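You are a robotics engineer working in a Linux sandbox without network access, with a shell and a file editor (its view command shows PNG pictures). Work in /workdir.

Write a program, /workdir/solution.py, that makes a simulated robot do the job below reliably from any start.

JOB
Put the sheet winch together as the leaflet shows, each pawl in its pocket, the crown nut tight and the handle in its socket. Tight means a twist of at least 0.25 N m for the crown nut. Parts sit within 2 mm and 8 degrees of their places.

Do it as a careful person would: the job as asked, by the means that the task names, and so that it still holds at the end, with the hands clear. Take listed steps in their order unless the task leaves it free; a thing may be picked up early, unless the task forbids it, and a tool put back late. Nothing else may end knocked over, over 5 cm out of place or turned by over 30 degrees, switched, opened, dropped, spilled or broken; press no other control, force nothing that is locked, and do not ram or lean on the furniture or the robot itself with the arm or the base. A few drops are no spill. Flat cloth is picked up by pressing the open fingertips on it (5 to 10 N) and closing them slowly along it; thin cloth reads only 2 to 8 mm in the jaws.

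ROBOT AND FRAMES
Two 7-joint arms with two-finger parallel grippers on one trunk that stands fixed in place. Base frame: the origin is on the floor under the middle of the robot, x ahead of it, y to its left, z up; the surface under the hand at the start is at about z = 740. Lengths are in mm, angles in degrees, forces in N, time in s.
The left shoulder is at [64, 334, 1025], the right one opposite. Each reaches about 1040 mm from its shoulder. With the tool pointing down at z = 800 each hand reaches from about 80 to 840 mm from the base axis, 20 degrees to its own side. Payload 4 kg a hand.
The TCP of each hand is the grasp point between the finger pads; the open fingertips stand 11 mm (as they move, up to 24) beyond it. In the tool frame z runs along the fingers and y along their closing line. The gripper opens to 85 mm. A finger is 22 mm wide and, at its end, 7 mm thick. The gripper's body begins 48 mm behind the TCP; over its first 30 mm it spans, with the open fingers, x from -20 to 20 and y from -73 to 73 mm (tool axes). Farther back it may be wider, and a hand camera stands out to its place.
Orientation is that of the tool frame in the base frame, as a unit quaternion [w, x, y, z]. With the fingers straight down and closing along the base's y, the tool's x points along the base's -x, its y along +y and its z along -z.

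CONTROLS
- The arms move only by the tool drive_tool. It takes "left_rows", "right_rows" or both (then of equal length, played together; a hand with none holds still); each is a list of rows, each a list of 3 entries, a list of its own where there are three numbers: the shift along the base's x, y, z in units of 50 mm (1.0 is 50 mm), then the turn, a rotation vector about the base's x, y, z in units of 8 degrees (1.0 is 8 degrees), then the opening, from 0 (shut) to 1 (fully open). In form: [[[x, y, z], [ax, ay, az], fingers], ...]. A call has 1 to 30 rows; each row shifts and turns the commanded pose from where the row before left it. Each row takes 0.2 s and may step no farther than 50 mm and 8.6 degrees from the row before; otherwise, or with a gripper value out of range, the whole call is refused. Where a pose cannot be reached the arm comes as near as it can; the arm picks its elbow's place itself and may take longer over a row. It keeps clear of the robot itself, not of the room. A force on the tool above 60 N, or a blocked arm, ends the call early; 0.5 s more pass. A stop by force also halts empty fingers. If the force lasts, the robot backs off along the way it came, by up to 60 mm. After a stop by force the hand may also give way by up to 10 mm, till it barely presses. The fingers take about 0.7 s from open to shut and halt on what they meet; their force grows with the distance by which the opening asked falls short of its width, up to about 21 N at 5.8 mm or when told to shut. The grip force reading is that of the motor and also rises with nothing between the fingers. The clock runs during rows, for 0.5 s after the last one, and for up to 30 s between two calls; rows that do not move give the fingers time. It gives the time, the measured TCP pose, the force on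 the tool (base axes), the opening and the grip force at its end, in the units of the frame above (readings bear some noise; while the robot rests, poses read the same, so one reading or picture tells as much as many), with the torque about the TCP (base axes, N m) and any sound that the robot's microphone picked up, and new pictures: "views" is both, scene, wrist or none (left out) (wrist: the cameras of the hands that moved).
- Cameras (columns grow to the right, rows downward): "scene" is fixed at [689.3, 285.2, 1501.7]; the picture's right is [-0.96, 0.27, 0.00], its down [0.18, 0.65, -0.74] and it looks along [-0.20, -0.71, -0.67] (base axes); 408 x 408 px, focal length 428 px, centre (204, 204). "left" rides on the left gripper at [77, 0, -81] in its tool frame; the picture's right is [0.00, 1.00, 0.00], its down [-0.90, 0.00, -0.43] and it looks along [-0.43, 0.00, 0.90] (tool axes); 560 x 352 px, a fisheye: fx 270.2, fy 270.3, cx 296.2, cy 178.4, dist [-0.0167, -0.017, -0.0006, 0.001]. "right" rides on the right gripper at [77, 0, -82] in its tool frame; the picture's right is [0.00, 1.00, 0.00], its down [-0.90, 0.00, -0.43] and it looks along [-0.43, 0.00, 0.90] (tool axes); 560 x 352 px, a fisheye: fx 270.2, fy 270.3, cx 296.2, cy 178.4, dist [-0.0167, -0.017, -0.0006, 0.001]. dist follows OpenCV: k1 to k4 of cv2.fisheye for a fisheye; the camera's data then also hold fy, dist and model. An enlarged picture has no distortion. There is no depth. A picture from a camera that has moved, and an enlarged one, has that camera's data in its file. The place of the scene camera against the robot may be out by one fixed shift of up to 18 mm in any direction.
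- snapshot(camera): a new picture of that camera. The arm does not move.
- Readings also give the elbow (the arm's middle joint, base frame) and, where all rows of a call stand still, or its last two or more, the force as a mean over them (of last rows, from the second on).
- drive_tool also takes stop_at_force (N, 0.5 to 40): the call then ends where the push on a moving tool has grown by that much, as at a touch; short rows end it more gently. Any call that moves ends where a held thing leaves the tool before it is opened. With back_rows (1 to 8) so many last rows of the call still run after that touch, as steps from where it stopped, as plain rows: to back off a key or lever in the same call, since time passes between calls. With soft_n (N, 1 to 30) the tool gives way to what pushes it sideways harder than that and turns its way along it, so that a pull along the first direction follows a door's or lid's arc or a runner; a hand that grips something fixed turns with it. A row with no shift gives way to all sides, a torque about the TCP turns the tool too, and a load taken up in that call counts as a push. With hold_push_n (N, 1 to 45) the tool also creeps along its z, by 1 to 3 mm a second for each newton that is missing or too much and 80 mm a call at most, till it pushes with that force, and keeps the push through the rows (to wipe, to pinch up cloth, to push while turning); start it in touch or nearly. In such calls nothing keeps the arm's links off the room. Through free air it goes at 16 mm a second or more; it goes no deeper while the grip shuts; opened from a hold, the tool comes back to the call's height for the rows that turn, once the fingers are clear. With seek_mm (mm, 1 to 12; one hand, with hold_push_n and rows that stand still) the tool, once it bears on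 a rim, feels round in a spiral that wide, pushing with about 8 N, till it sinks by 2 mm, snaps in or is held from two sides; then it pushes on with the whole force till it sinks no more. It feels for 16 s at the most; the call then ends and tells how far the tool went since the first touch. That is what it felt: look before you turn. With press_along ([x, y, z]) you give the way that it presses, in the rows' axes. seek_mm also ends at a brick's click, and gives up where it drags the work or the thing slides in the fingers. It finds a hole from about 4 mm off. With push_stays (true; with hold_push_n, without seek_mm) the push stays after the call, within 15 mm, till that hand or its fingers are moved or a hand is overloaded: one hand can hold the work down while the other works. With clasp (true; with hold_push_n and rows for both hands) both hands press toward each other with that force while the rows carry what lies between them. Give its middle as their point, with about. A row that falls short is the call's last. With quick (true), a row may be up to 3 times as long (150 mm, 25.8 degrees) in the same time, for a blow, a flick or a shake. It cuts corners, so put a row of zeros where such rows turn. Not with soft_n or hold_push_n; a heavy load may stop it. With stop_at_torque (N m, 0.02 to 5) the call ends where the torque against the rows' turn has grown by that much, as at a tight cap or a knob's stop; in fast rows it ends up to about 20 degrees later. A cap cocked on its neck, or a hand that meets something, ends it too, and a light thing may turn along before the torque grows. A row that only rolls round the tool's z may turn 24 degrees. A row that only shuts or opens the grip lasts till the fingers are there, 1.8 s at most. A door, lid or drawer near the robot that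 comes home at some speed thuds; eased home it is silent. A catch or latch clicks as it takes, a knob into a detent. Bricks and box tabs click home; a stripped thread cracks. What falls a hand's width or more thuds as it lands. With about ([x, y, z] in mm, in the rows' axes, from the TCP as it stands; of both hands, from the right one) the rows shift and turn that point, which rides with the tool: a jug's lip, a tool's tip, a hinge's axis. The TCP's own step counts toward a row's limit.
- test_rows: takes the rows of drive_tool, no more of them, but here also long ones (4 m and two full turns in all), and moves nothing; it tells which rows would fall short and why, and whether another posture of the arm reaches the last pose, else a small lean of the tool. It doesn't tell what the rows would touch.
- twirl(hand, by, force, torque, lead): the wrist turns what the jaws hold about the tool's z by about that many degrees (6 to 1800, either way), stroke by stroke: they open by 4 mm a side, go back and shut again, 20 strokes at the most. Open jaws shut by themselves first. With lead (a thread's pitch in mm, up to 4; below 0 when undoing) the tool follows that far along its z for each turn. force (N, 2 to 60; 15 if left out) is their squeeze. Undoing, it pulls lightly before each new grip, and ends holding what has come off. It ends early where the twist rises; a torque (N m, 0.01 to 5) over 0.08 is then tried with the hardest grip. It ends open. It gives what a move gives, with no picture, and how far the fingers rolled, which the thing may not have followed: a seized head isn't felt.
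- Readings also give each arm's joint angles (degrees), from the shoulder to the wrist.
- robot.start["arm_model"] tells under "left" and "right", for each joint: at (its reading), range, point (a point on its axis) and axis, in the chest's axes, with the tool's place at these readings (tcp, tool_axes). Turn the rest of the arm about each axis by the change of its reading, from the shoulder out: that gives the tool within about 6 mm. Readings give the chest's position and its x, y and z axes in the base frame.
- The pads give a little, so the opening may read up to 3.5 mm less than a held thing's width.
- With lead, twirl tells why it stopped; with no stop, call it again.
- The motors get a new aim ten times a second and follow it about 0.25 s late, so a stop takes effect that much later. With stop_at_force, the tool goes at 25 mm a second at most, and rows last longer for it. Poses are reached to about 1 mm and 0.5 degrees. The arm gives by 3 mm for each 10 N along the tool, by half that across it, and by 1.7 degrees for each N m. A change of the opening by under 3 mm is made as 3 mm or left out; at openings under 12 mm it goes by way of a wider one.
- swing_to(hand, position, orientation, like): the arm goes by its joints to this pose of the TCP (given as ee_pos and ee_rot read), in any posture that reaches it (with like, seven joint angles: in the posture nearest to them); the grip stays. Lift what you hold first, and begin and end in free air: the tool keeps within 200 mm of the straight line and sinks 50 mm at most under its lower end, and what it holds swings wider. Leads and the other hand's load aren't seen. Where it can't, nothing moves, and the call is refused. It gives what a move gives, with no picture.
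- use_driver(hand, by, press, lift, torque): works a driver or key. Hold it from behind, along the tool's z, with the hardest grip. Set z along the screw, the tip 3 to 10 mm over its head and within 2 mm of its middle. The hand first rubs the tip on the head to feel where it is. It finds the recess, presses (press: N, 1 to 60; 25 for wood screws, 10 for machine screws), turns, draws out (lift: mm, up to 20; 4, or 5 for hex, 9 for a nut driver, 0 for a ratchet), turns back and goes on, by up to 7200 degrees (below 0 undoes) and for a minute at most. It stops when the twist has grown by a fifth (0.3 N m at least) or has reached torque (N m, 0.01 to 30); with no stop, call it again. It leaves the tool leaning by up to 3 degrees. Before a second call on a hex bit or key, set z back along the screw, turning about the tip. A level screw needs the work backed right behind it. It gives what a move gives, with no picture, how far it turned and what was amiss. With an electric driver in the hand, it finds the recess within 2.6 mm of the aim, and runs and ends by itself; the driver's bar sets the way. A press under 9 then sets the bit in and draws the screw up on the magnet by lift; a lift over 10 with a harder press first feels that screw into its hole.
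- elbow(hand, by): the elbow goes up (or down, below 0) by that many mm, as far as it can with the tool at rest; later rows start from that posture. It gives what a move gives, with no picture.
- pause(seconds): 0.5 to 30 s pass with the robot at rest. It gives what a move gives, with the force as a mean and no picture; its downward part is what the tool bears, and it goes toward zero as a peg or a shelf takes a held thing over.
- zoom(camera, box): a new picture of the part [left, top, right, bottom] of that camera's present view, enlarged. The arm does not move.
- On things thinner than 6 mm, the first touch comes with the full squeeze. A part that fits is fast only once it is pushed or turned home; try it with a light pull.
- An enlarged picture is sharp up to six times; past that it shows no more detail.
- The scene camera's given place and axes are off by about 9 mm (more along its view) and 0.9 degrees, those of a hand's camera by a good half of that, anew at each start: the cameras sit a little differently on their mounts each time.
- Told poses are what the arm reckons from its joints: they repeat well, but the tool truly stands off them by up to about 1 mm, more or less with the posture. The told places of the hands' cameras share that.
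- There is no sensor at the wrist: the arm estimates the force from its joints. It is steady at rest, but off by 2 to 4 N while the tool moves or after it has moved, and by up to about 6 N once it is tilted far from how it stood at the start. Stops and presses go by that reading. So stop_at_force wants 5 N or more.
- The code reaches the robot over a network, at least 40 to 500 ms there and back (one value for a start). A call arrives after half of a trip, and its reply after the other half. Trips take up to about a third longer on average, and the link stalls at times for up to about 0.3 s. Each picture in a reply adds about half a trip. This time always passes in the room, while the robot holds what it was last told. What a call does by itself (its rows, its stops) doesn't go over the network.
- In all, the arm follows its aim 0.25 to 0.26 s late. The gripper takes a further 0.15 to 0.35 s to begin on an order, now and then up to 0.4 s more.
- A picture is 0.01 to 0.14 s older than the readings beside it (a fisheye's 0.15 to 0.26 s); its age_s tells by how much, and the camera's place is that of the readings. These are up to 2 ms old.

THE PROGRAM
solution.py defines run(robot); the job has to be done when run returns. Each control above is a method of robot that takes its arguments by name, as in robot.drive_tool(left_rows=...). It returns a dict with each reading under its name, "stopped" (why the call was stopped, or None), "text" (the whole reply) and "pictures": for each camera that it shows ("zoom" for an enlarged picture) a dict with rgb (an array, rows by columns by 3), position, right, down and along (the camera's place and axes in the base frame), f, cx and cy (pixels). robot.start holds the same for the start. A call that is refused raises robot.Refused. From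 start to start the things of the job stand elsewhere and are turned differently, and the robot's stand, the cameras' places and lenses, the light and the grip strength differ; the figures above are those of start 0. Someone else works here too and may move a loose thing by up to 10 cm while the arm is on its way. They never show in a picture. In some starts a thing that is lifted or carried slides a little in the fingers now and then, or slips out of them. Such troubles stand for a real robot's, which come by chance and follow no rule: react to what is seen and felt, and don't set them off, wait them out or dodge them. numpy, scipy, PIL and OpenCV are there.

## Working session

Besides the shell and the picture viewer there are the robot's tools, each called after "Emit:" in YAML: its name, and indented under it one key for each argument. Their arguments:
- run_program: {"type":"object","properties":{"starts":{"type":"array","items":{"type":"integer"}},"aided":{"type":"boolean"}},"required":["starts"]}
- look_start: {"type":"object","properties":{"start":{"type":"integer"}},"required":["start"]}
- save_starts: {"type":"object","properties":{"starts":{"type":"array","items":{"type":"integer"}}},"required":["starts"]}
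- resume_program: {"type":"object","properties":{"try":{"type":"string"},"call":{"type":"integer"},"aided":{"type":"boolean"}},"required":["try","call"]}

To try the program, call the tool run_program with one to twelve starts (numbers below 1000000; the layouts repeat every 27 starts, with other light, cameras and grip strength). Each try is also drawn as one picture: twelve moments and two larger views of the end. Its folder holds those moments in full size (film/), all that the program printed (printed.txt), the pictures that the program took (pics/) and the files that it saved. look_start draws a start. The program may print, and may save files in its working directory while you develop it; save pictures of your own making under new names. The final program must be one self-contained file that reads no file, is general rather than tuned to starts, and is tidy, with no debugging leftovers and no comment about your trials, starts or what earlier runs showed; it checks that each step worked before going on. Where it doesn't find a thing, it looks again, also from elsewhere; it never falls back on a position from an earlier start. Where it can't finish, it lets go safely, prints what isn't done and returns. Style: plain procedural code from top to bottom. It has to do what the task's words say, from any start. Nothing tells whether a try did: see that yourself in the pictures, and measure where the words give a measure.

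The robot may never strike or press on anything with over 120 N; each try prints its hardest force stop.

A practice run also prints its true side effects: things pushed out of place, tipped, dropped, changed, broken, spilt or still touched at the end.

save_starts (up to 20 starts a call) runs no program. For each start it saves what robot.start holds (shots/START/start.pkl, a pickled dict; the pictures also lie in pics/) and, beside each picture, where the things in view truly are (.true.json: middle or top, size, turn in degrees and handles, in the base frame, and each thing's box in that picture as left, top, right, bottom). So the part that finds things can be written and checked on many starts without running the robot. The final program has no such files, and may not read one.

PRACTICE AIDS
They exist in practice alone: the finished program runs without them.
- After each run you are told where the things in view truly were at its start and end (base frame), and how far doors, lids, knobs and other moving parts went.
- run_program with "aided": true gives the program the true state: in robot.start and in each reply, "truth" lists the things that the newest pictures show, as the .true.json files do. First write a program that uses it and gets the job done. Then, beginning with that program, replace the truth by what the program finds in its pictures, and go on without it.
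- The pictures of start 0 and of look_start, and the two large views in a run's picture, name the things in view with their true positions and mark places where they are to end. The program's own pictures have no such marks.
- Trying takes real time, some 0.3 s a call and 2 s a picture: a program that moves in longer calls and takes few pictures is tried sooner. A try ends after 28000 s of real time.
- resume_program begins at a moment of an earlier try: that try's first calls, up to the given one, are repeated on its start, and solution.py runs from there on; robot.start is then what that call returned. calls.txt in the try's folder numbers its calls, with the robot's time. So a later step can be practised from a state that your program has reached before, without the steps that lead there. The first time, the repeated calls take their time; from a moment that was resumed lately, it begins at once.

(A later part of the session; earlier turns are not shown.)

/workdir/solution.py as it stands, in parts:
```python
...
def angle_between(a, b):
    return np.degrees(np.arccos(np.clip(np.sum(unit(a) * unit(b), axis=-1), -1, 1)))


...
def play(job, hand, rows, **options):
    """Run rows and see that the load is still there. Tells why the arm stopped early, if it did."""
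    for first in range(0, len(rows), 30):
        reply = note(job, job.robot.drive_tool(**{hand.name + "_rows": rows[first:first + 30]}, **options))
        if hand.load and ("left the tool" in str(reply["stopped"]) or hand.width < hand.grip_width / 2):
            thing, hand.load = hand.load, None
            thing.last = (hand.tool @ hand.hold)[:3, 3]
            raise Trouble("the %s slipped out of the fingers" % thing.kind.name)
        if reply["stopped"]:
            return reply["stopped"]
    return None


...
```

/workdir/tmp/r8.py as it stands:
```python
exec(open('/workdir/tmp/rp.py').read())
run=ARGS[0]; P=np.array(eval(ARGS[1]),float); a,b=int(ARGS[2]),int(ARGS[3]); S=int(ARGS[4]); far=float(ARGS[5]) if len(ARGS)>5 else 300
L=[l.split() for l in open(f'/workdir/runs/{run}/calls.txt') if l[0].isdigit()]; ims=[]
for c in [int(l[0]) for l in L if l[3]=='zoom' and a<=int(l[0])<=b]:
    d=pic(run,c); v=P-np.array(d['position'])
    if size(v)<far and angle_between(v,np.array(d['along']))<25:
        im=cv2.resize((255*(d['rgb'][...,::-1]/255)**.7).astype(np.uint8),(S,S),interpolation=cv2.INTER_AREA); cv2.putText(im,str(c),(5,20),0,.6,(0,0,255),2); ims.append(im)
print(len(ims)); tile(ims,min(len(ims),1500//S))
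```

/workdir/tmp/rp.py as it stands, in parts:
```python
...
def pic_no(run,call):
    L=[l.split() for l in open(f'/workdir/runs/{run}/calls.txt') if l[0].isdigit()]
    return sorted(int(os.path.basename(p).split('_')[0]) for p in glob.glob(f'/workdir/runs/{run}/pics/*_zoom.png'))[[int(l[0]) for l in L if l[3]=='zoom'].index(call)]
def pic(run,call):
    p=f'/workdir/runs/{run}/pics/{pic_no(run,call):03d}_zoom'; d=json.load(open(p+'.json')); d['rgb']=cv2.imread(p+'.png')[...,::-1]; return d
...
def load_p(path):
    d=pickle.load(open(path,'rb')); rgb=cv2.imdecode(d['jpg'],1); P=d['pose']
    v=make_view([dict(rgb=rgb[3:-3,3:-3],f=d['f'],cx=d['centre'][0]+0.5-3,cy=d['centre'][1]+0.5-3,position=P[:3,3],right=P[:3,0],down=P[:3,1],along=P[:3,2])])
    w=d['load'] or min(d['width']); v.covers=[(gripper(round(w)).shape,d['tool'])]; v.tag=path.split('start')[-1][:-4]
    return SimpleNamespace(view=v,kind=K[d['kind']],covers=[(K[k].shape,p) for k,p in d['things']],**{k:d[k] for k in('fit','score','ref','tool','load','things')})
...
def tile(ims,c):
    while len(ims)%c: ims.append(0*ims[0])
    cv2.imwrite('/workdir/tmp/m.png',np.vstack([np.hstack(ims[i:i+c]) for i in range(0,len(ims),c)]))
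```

View /workdir/tmp/m.png

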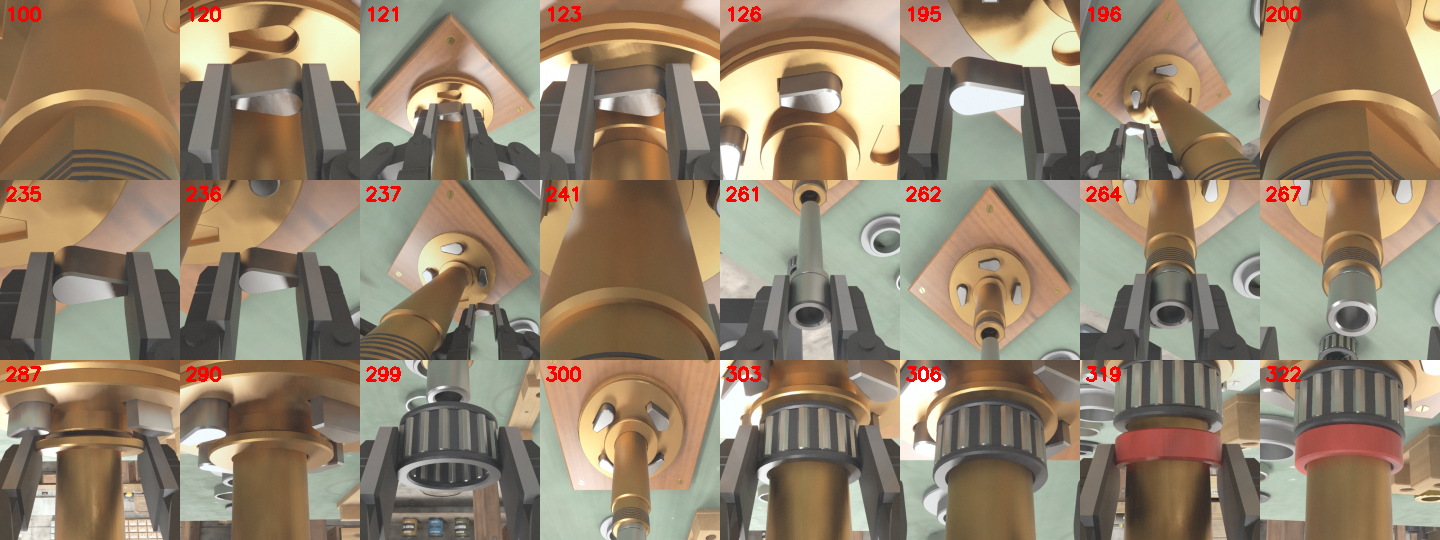

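View /workdir/runs/042_start281/film.png

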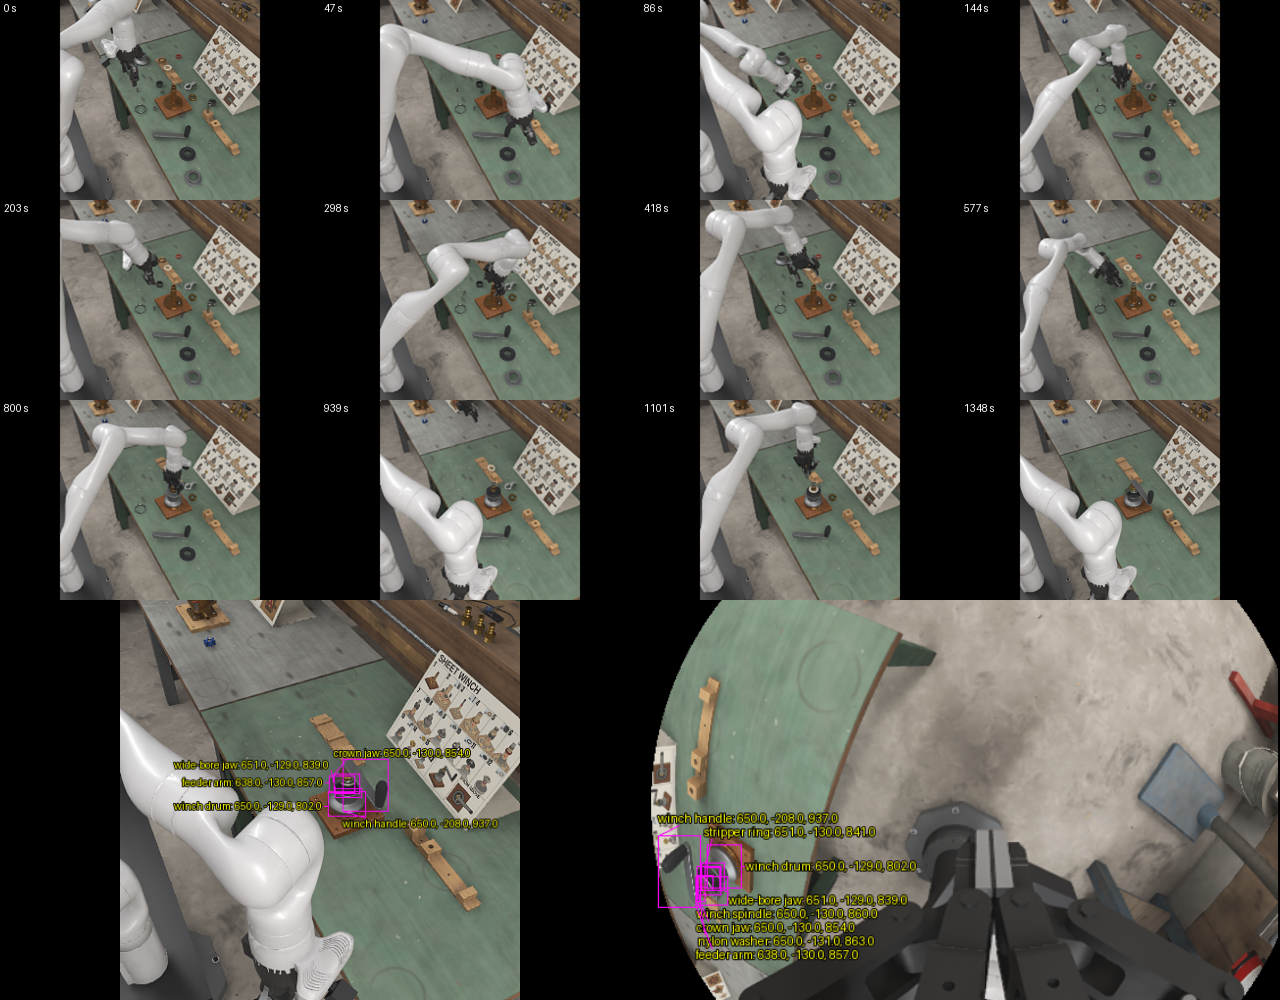

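```bash
cd /workdir && export OMP_NUM_THREADS=1; python tmp/r8.py 042_start270 "(509,-481,820)" 323 365 200; cp tmp/m.png tmp/m1.png; awk '$2>845 && $2<1090 {printf "%s:%s:%s ", $1,$2,substr($4,1,1)} END {print ""}' runs/042_start281/calls.txt; a=$(awk '$2>845 {print $1; exit}' <(grep '^[0-9]' runs/042_start281/calls.txt)); b=$(awk '$2>1090 {print $1; exit}' <(grep '^[0-9]' runs/042_start281/calls.txt)); python tmp/r8.py 042_start281 "(760,145,759)" $a $b 250 330
```

```text
8
421:845.9:d 422:847.9:d 423:850.0:d 424:850.8:t 425:855.5:d 426:855.6:z 427:855.8:z 428:861.7:d 429:861.8:z 430:864.4:d 431:866.6:d 432:866.6:z 433:867.9:t 434:873.1:d 435:876.3:s 436:876.7:t 437:882.1:d 438:882.1:z 439:886.7:d 440:889.2:d 441:892.2:d 442:894.4:d 443:894.9:t 444:897.6:d 445:897.7:z 446:898.1:t 447:901.1:d 448:901.2:z 449:901.7:t 450:905.8:d 451:905.9:z 452:910.2:t 453:912.9:d 454:913.0:z 455:917.3:d 456:919.8:d 457:922.0:d 458:924.2:d 459:924.5:t 460:928.0:d 461:928.1:z 462:928.2:z 463:928.3:z 464:928.4:z 465:928.5:z 466:928.7:z 467:929.1:t 468:931.7:d 469:931.7:z 470:931.8:z 471:931.9:z 472:932.1:z 473:932.2:z 474:932.3:z 475:932.9:t 476:935.5:d 477:935.5:z 478:935.6:z 479:935.8:z 480:935.9:z 481:936.0:z 482:936.1:z 483:936.6:t 484:939.2:d 485:939.2:z 486:939.4:z 487:939.5:z 488:939.6:z 489:939.7:z 490:939.8:z 491:940.2:t 492:944.4:d 493:944.8:t 494:947.6:d 495:947.6:z 496:947.8:z 497:947.9:z 498:948.0:z 499:948.1:z 500:948.2:z 501:948.8:t 502:951.4:d 503:951.4:z 504:951.5:z 505:951.7:z 506:951.8:z 507:951.9:z 508:952.0:z 509:952.5:t 510:955.1:d 511:955.1:z 512:955.2:z 513:955.3:z 514:955.5:z 515:955.6:z 516:955.7:z 517:956.0:t 518:958.6:d 519:958.6:z 520:958.8:z 521:958.9:z 522:959.0:z 523:959.1:z 524:959.2:z 525:974.3:t 526:978.1:d 527:978.4:t 528:984.0:d 529:984.1:z 530:988.8:d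 531:991.2:d 532:994.0:d 533:996.1:d 534:996.6:t 535:1001.6:d 536:1001.7:z 537:1002.2:t 538:1004.7:d 539:1004.8:z 540:1005.2:t 541:1008.8:d 542:1008.9:z 543:1013.0:t 544:1018.3:d 545:1018.4:z 546:1022.9:d 547:1024.9:d 548:1027.4:d 549:1028.5:t 550:1033.0:d 551:1033.1:z 552:1033.3:z 553:1034.8:z 554:1039.7:d 555:1039.8:z 556:1042.0:d 557:1044.1:d 558:1044.2:z 559:1044.8:t 560:1051.5:d 561:1053.1:d 562:1056.8:s 563:1057.1:t 564:1061.8:d 565:1061.9:z 566:1062.3:t 567:1066.7:d 568:1066.8:z 569:1069.3:e 570:1069.6:t 571:1075.0:d 572:1075.1:z 573:1077.7:t 574:1084.3:d 575:1085.2:d 576:1085.3:z 577:1089.7:d 
10
```

View /workdir/tmp/m1.png

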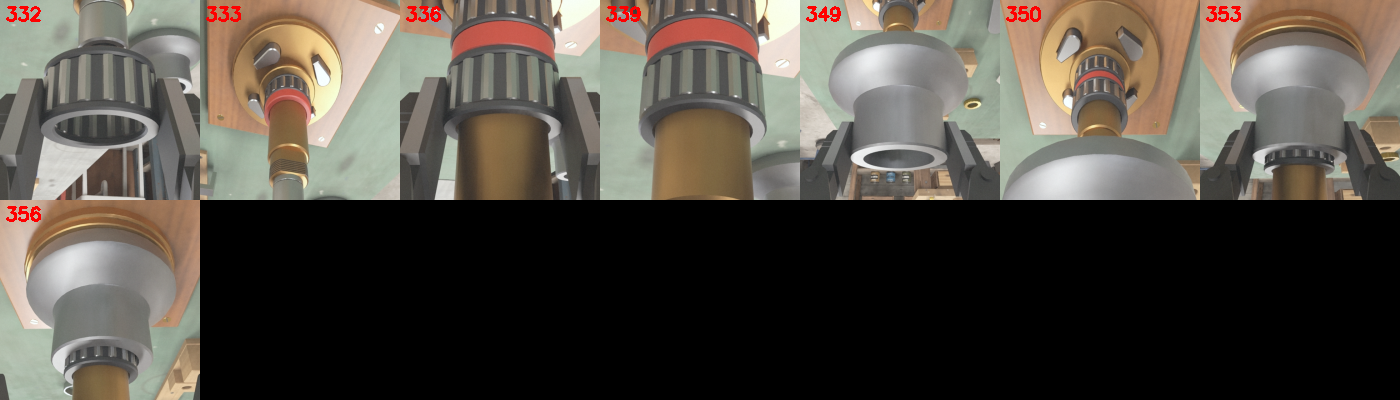

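View /workdir/tmp/m.png

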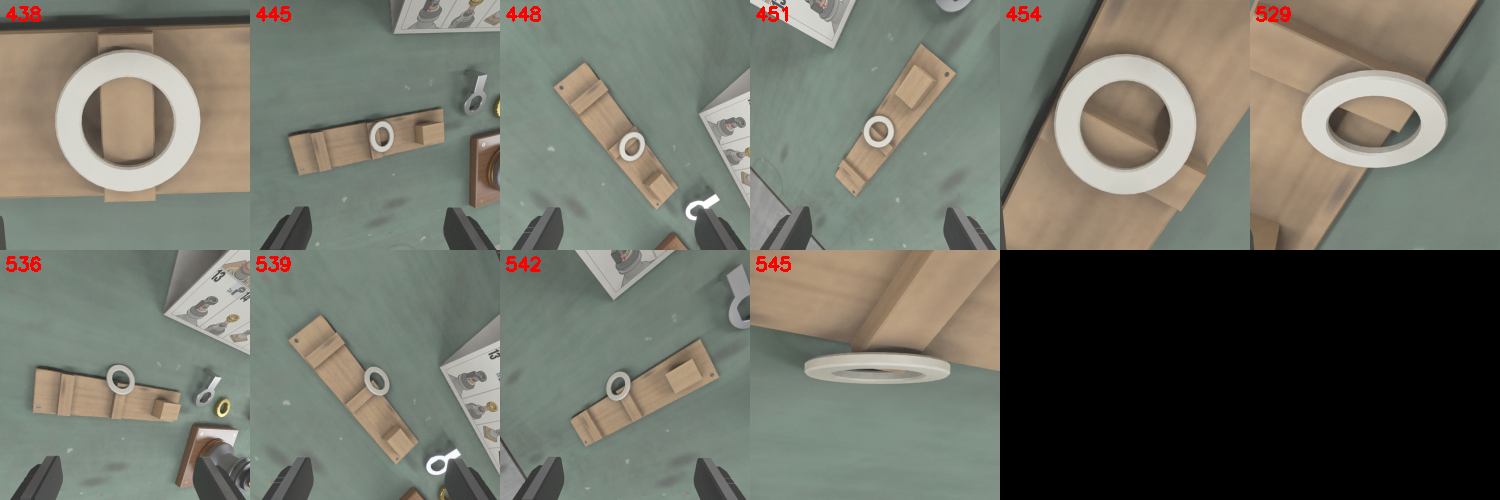

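Emit:
run_program:
  starts: [283,286,287,289,296,309]

```text
start 283: the program ran to its end; ended at 1239 s after 542 calls; force stops 0; side effects: none; picture: runs/043_start283/film.png
truly, at the start (base frame, mm): pawl middle [516.0, 282.0, 747.0], turned -120.0 degrees; pawl middle [562.0, 343.0, 747.0], turned 76.0 degrees; pawl middle [538.0, 625.0, 747.0], turned -16.0 degrees; pawl middle [375.0, 630.0, 747.0], turned -159.0 degrees; winch spindle middle [707.0, 453.0, 796.0], turned -45.0 degrees; thrust washer middle [339.0, 806.0, 759.0], turned -45.0 degrees; roller bearing middle [650.0, 637.0, 751.0], turned -137.0 degrees; bearing spacer middle [641.0, 502.0, 745.0], turned -134.0 degrees; roller bearing middle [444.0, 549.0, 751.0], turned 113.0 degrees; winch drum middle [254.0, 589.0, 768.0], turned -15.0 degrees; wide-bore jaw middle [435.0, 355.0, 748.0], turned -147.0 degrees; stripper ring middle [642.0, 159.0, 745.0], turned -111.0 degrees; crown jaw middle [621.0, 398.0, 747.0], turned -153.0 degrees; nylon washer middle [400.0, 746.0, 759.0], turned -45.0 degrees; feeder arm middle [511.0, 858.0, 745.0], turned 57.0 degrees; winch handle middle [892.0, 280.0, 800.0], turned 124.0 degrees
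truly, at the end (base frame, mm): pawl middle [517.0, 440.0, 776.0], turned -90.0 degrees; pawl middle [550.0, 475.0, 776.0], turned 0.0 degrees; pawl middle [516.0, 507.0, 776.0], turned 90.0 degrees; pawl middle [483.0, 473.0, 776.0], turned 180.0 degrees; winch spindle middle [516.0, 474.0, 860.0], turned -150.0 degrees; thrust washer middle [516.0, 474.0, 783.0], turned 90.0 degrees; roller bearing middle [516.0, 474.0, 828.0], turned 42.0 degrees; bearing spacer middle [516.0, 473.0, 812.0], turned -159.0 degrees; roller bearing middle [516.0, 474.0, 796.0], turned 91.0 degrees; winch drum middle [516.0, 474.0, 802.0], turned -180.0 degrees; wide-bore jaw middle [517.0, 474.0, 839.0], turned -24.0 degrees; stripper ring middle [517.0, 474.0, 841.0], turned -29.0 degrees; crown jaw middle [516.0, 473.0, 854.0], turned -164.0 degrees; nylon washer middle [516.0, 474.0, 863.0], turned -90.0 degrees; feeder arm middle [508.0, 465.0, 857.0], turned -45.0 degrees; winch handle middle [571.0, 419.0, 937.0], turned -45.0 degrees
Trying again: the drum is not where it was
Trying again: the left hand cannot get there
Trying again: the left hand cannot get there
The winch is together.

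start 286: the program ran to its end; ended at 1084 s after 477 calls; force stops 0; side effects: none; picture: runs/043_start286/film.png
truly, at the start (base frame, mm): pawl middle [602.0, -171.0, 747.0], turned 80.0 degrees; pawl middle [564.0, 32.0, 747.0], turned 111.0 degrees; pawl middle [482.0, 283.0, 747.0], turned -47.0 degrees; pawl middle [531.0, 179.0, 747.0], turned -37.0 degrees; winch spindle middle [770.0, -230.0, 796.0], turned -90.0 degrees; thrust washer middle [765.0, 273.0, 759.0], turned -88.0 degrees; roller bearing middle [906.0, 198.0, 751.0], turned -157.0 degrees; bearing spacer middle [538.0, 244.0, 745.0], turned -117.0 degrees; roller bearing middle [658.0, 80.0, 751.0], turned 77.0 degrees; winch drum middle [778.0, -91.0, 768.0], turned -4.0 degrees; wide-bore jaw middle [537.0, -94.0, 748.0], turned 33.0 degrees; stripper ring middle [484.0, -389.0, 745.0], turned -62.0 degrees; crown jaw middle [683.0, -268.0, 747.0], turned 4.0 degrees; nylon washer middle [760.0, 195.0, 759.0], turned -90.0 degrees; feeder arm middle [651.0, 322.0, 745.0], turned -88.0 degrees; winch handle middle [534.0, -325.0, 781.0], turned 107.0 degrees
truly, at the end (base frame, mm): pawl middle [626.0, -104.0, 776.0], turned -135.0 degrees; pawl middle [674.0, -57.0, 776.0], turned 45.0 degrees; pawl middle [626.0, -57.0, 776.0], turned 135.0 degrees; pawl middle [674.0, -103.0, 776.0], turned -45.0 degrees; winch spindle middle [650.0, -80.0, 860.0], turned -39.0 degrees; thrust washer middle [650.0, -80.0, 783.0], turned -15.0 degrees; roller bearing middle [650.0, -81.0, 828.0], turned -130.0 degrees; bearing spacer middle [650.0, -81.0, 812.0], turned -148.0 degrees; roller bearing middle [650.0, -80.0, 796.0], turned 46.0 degrees; winch drum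 middle [650.0, -80.0, 802.0], turned 19.0 degrees; wide-bore jaw middle [650.0, -81.0, 839.0], turned -174.0 degrees; stripper ring middle [650.0, -80.0, 841.0], turned -81.0 degrees; crown jaw middle [650.0, -80.0, 854.0], turned 22.0 degrees; nylon washer middle [650.0, -80.0, 863.0], turned -107.0 degrees; feeder arm middle [638.0, -80.0, 857.0], turned -90.0 degrees; winch handle middle [648.0, -158.0, 937.0], turned -92.0 degrees
The winch is together.

start 287: the program ran to its end; ended at 1168 s after 457 calls; force stops 0; side effects: none; picture: runs/043_start287/film.png
truly, at the start (base frame, mm): pawl middle [521.0, 93.0, 747.0], turned -36.0 degrees; pawl middle [704.0, 269.0, 747.0], turned 102.0 degrees; pawl middle [764.0, -160.0, 747.0], turned -121.0 degrees; pawl middle [640.0, 131.0, 747.0], turned 36.0 degrees; winch spindle middle [770.0, -280.0, 796.0], turned -90.0 degrees; thrust washer middle [760.0, 230.0, 759.0], turned -90.0 degrees; roller bearing middle [830.0, -13.0, 751.0], turned -94.0 degrees; bearing spacer middle [518.0, -76.0, 745.0], turned -176.0 degrees; roller bearing middle [847.0, 206.0, 751.0], turned 28.0 degrees; winch drum middle [553.0, 183.0, 768.0], turned -80.0 degrees; wide-bore jaw middle [634.0, -268.0, 748.0], turned 52.0 degrees; stripper ring middle [483.0, -459.0, 745.0], turned -64.0 degrees; crown jaw middle [642.0, 2.0, 747.0], turned 69.0 degrees; nylon washer middle [761.0, 138.0, 759.0], turned -92.0 degrees; feeder arm middle [532.0, 333.0, 745.0], turned 29.0 degrees; winch handle middle [584.0, -479.0, 781.0], turned -160.0 degrees
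truly, at the end (base frame, mm): pawl middle [674.0, -154.0, 776.0], turned -45.0 degrees; pawl middle [627.0, -154.0, 776.0], turned -135.0 degrees; pawl middle [626.0, -107.0, 776.0], turned 135.0 degrees; winch spindle middle [650.0, -130.0, 860.0], turned -59.0 degrees; thrust washer middle [650.0, -130.0, 783.0], turned -11.0 degrees; roller bearing middle [650.0, -130.0, 796.0], turned 137.0 degrees; bearing spacer middle [650.0, -130.0, 812.0], turned 161.0 degrees; roller bearing middle [649.0, -130.0, 828.0], turned 91.0 degrees; winch drum middle [650.0, -131.0, 802.0], turned 178.0 degrees; wide-bore jaw middle [650.0, -130.0, 839.0], turned 63.0 degrees; stripper ring middle [650.0, -130.0, 841.0], turned 82.0 degrees; crown jaw middle [650.0, -130.0, 854.0], turned 60.0 degrees; nylon washer middle [650.0, -130.0, 863.0], turned -128.0 degrees; feeder arm middle [638.0, -130.0, 857.0], turned -91.0 degrees; winch handle middle [651.0, -208.0, 936.0], turned -89.0 degrees; crown nut middle [650.0, -130.0, 880.0], turned -105.0 degrees
The winch is together.

start 289: the program ran to its end; ended at 1327 s after 631 calls; force stops 0; side effects: none; picture: runs/043_start289/film.png
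truly, at the start (base frame, mm): pawl middle [499.0, 175.0, 747.0], turned -124.0 degrees; pawl middle [698.0, 269.0, 747.0], turned 148.0 degrees; pawl middle [543.0, -226.0, 747.0], turned -90.0 degrees; pawl middle [538.0, -185.0, 747.0], turned 83.0 degrees; winch spindle middle [770.0, -280.0, 796.0], turned -90.0 degrees; thrust washer middle [757.0, 237.0, 759.0], turned -93.0 degrees; roller bearing middle [617.0, -239.0, 751.0], turned 156.0 degrees; bearing spacer middle [532.0, -83.0, 745.0], turned 170.0 degrees; roller bearing middle [637.0, -34.0, 751.0], turned 118.0 degrees; winch drum middle [612.0, 199.0, 768.0], turned 78.0 degrees; wide-bore jaw middle [632.0, 68.0, 748.0], turned 28.0 degrees; stripper ring middle [576.0, -371.0, 745.0], turned -44.0 degrees; crown jaw middle [795.0, -127.0, 747.0], turned -165.0 degrees; nylon washer middle [757.0, 141.0, 759.0], turned -89.0 degrees; feeder arm middle [804.0, 30.0, 750.0], turned 24.0 degrees; winch handle middle [639.0, -381.0, 781.0], turned -92.0 degrees
truly, at the end (base frame, mm): pawl middle [625.0, -107.0, 776.0], turned 135.0 degrees; pawl middle [627.0, -154.0, 776.0], turned -135.0 degrees; pawl middle [674.0, -154.0, 776.0], turned -45.0 degrees; pawl middle [673.0, -107.0, 776.0], turned 45.0 degrees; winch spindle middle [650.0, -130.0, 860.0], turned -118.0 degrees; thrust washer middle [650.0, -130.0, 783.0], turned 0.0 degrees; roller bearing middle [650.0, -131.0, 828.0], turned 149.0 degrees; bearing spacer middle [649.0, -130.0, 812.0], turned -117.0 degrees; roller bearing middle [650.0, -131.0, 796.0], turned 124.0 degrees; winch drum middle [650.0, -131.0, 802.0], turned 74.0 degrees; wide-bore jaw middle [650.0, -130.0, 839.0], turned -20.0 degrees; stripper ring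 middle [650.0, -130.0, 841.0], turned -2.0 degrees; crown jaw middle [650.0, -130.0, 854.0], turned -101.0 degrees; nylon washer middle [650.0, -130.0, 863.0], turned -161.0 degrees; feeder arm middle [638.0, -130.0, 857.0], turned -90.0 degrees; winch handle middle [650.0, -208.0, 936.0], turned -90.0 degrees
Trying again: the nylon washer was not gripped
The winch is together.

start 296: the program ran to its end; ended at 1065 s after 517 calls; force stops 0; side effects: none; picture: runs/043_start296/film.png
truly, at the start (base frame, mm): pawl middle [648.0, 155.0, 747.0], turned 60.0 degrees; pawl middle [463.0, 376.0, 747.0], turned -111.0 degrees; pawl middle [480.0, 115.0, 747.0], turned 2.0 degrees; pawl middle [755.0, 425.0, 747.0], turned 130.0 degrees; winch spindle middle [770.0, -180.0, 796.0], turned -90.0 degrees; thrust washer middle [760.0, 330.0, 759.0], turned -90.0 degrees; roller bearing middle [804.0, -29.0, 751.0], turned 118.0 degrees; bearing spacer middle [774.0, 56.0, 745.0], turned 106.0 degrees; roller bearing middle [475.0, 211.0, 751.0], turned -172.0 degrees; winch drum middle [581.0, 258.0, 768.0], turned -168.0 degrees; wide-bore jaw middle [572.0, 89.0, 748.0], turned 170.0 degrees; stripper ring middle [509.0, -270.0, 745.0], turned 54.0 degrees; crown jaw middle [673.0, -235.0, 747.0], turned -77.0 degrees; nylon washer middle [767.0, 235.0, 759.0], turned -90.0 degrees; feeder arm middle [881.0, 338.0, 745.0], turned 139.0 degrees; winch handle middle [577.0, -310.0, 754.0], turned -121.0 degrees
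truly, at the end (base frame, mm): pawl middle [673.0, -6.0, 776.0], turned 45.0 degrees; pawl middle [626.0, -7.0, 776.0], turned 136.0 degrees; pawl middle [674.0, -54.0, 776.0], turned -45.0 degrees; winch spindle middle [650.0, -30.0, 860.0], turned -48.0 degrees; thrust washer middle [650.0, -30.0, 783.0], turned -141.0 degrees; bearing spacer middle [650.0, -30.0, 812.0], turned 75.0 degrees; roller bearing middle [650.0, -30.0, 828.0], turned 104.0 degrees; winch drum middle [649.0, -30.0, 802.0], turned -132.0 degrees; wide-bore jaw middle [649.0, -30.0, 839.0], turned 75.0 degrees; stripper ring middle [650.0, -30.0, 841.0], turned 132.0 degrees; crown jaw middle [650.0, -30.0, 854.0], turned -93.0 degrees; nylon washer middle [650.0, -30.0, 863.0], turned -9.0 degrees; feeder arm middle [638.0, -30.0, 857.0], turned -90.0 degrees; winch handle middle [653.0, -108.0, 937.0], turned -88.0 degrees; crown nut middle [650.0, -30.0, 880.0], turned -147.0 degrees
Trying again: the nylon washer was not gripped
The winch is together.

start 309: the program ran to its end; ended at 1516 s after 689 calls; force stops 0; side effects: none; picture: runs/043_start309/film.png
truly, at the start (base frame, mm): pawl middle [529.0, 212.0, 747.0], turned 98.0 degrees; pawl middle [842.0, 282.0, 747.0], turned -163.0 degrees; pawl middle [501.0, 301.0, 747.0], turned 142.0 degrees; pawl middle [616.0, 405.0, 747.0], turned 126.0 degrees; winch spindle middle [770.0, -180.0, 796.0], turned -90.0 degrees; thrust washer middle [760.0, 330.0, 759.0], turned -90.0 degrees; roller bearing middle [538.0, -72.0, 751.0], turned -61.0 degrees; bearing spacer middle [521.0, 401.0, 745.0], turned -9.0 degrees; roller bearing middle [786.0, 66.0, 751.0], turned 161.0 degrees; winch drum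 middle [627.0, 300.0, 768.0], turned -96.0 degrees; wide-bore jaw middle [602.0, -454.0, 748.0], turned -71.0 degrees; stripper ring middle [498.0, -247.0, 745.0], turned -150.0 degrees; crown jaw middle [621.0, -239.0, 747.0], turned 74.0 degrees; nylon washer middle [766.0, 240.0, 759.0], turned -87.0 degrees; feeder arm middle [578.0, 96.0, 745.0], turned -180.0 degrees; winch handle middle [763.0, -361.0, 782.0], turned -9.0 degrees
truly, at the end (base frame, mm): pawl middle [673.0, -6.0, 776.0], turned 45.0 degrees; pawl middle [674.0, -54.0, 776.0], turned -44.0 degrees; pawl middle [626.0, -55.0, 776.0], turned -135.0 degrees; pawl middle [626.0, -7.0, 776.0], turned 135.0 degrees; winch spindle middle [650.0, -30.0, 860.0], turned -60.0 degrees; thrust washer middle [650.0, -30.0, 783.0], turned -137.0 degrees; roller bearing middle [650.0, -30.0, 796.0], turned 173.0 degrees; bearing spacer middle [649.0, -30.0, 812.0], turned -154.0 degrees; roller bearing middle [650.0, -30.0, 828.0], turned 142.0 degrees; winch drum middle [651.0, -30.0, 802.0], turned 76.0 degrees; wide-bore jaw middle [651.0, -30.0, 839.0], turned 30.0 degrees; stripper ring middle [650.0, -30.0, 841.0], turned -120.0 degrees; crown jaw middle [650.0, -30.0, 854.0], turned 49.0 degrees; nylon washer middle [650.0, -31.0, 863.0], turned -117.0 degrees; feeder arm middle [638.0, -30.0, 857.0], turned -91.0 degrees; winch handle middle [651.0, -108.0, 936.0], turned -90.0 degrees
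Trying again: the crown nut is not tight
Trying again: the handle slipped out of the fingers
Trying again: the handle does not go in
The winch is together.
```

```bash
cd /workdir && cmp solution.py tmp/final_v4.py && cmp solution.py runs/043_start309/solution.py && echo same; grep -n "DEBUG\|open(\|truth\|pickle\|imwrite" solution.py; export OMP_NUM_THREADS=1; cat > tmp/r9.py <<'EOF'
exec(open('/workdir/tmp/rp.py').read())
ims=[]
def add(run,c):
    d=pic(run,c); im=cv2.resize((255*(d['rgb'][...,::-1]/255)**.7).astype(np.uint8),(250,250),interpolation=cv2.INTER_AREA); cv2.putText(im,run[-3:]+':'+str(c),(5,20),0,.6,(0,0,255),2); ims.append(im)
def calls(run): return [l.split() for l in open(f'/workdir/runs/{run}/calls.txt') if l[0].isdigit()]
for run in ['042_start272','042_start277','042_start278','042_start281','043_start283','043_start286','043_start289','043_start309','043_start287']:
    L=calls(run); t=max(int(l[0]) for l in L if l[3]=='twirl'); add(run,min(int(l[0]) for l in L if l[3]=='zoom' and int(l[0])>t))
for run,P in [('042_start275',(650,-30,760)),('043_start287',(650,-130,760)),('043_start296',(650,-30,760))]:
    L=calls(run); kinds={int(l[0]):l[3] for l in L}; out=[]
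    for c,k in kinds.items():
        if k=='zoom' and kinds.get(c-1)=='zoom' and kinds.get(c+1)=='drive_tool':
            d=pic(run,c); v=np.array(P)-np.array(d['position'])
            if angle_between(v,np.array(d['along']))<25: out.append(c)
    for c in out[7:10]: add(run,c)
tile(ims,6)
EOF
python tmp/r9.py
```

```text
same
```

View /workdir/tmp/m.png

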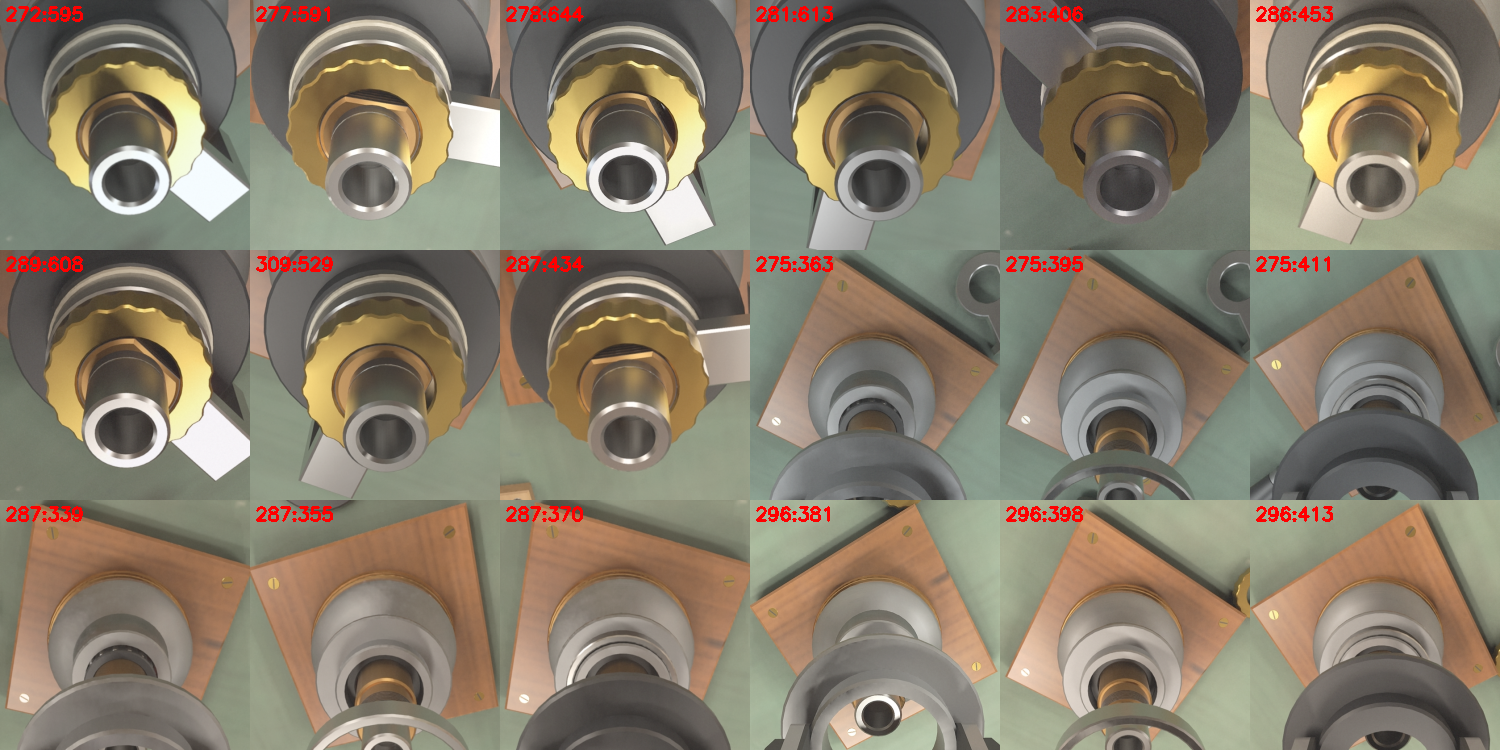

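```bash
cd /workdir && export OMP_NUM_THREADS=1; sed -i "s/out\[7:10\]/out[3:7]/; s/tile(ims,6)/tile(ims[9:],4)/" tmp/r9.py && python tmp/r9.py
```

```text
(no output)
```

View /workdir/tmp/m.png

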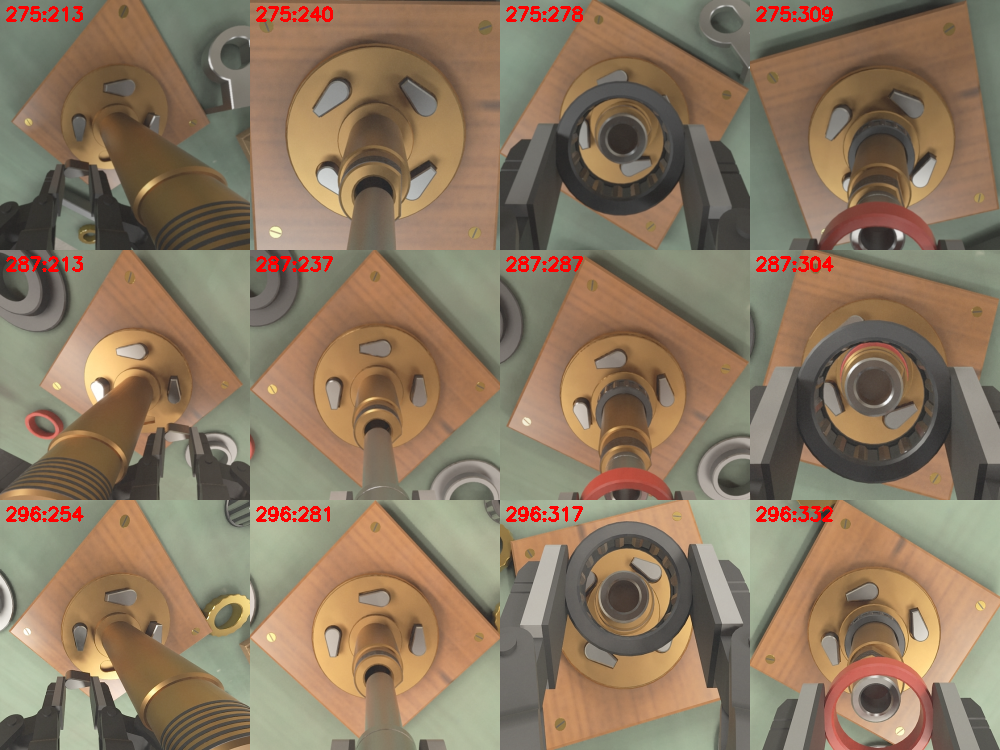

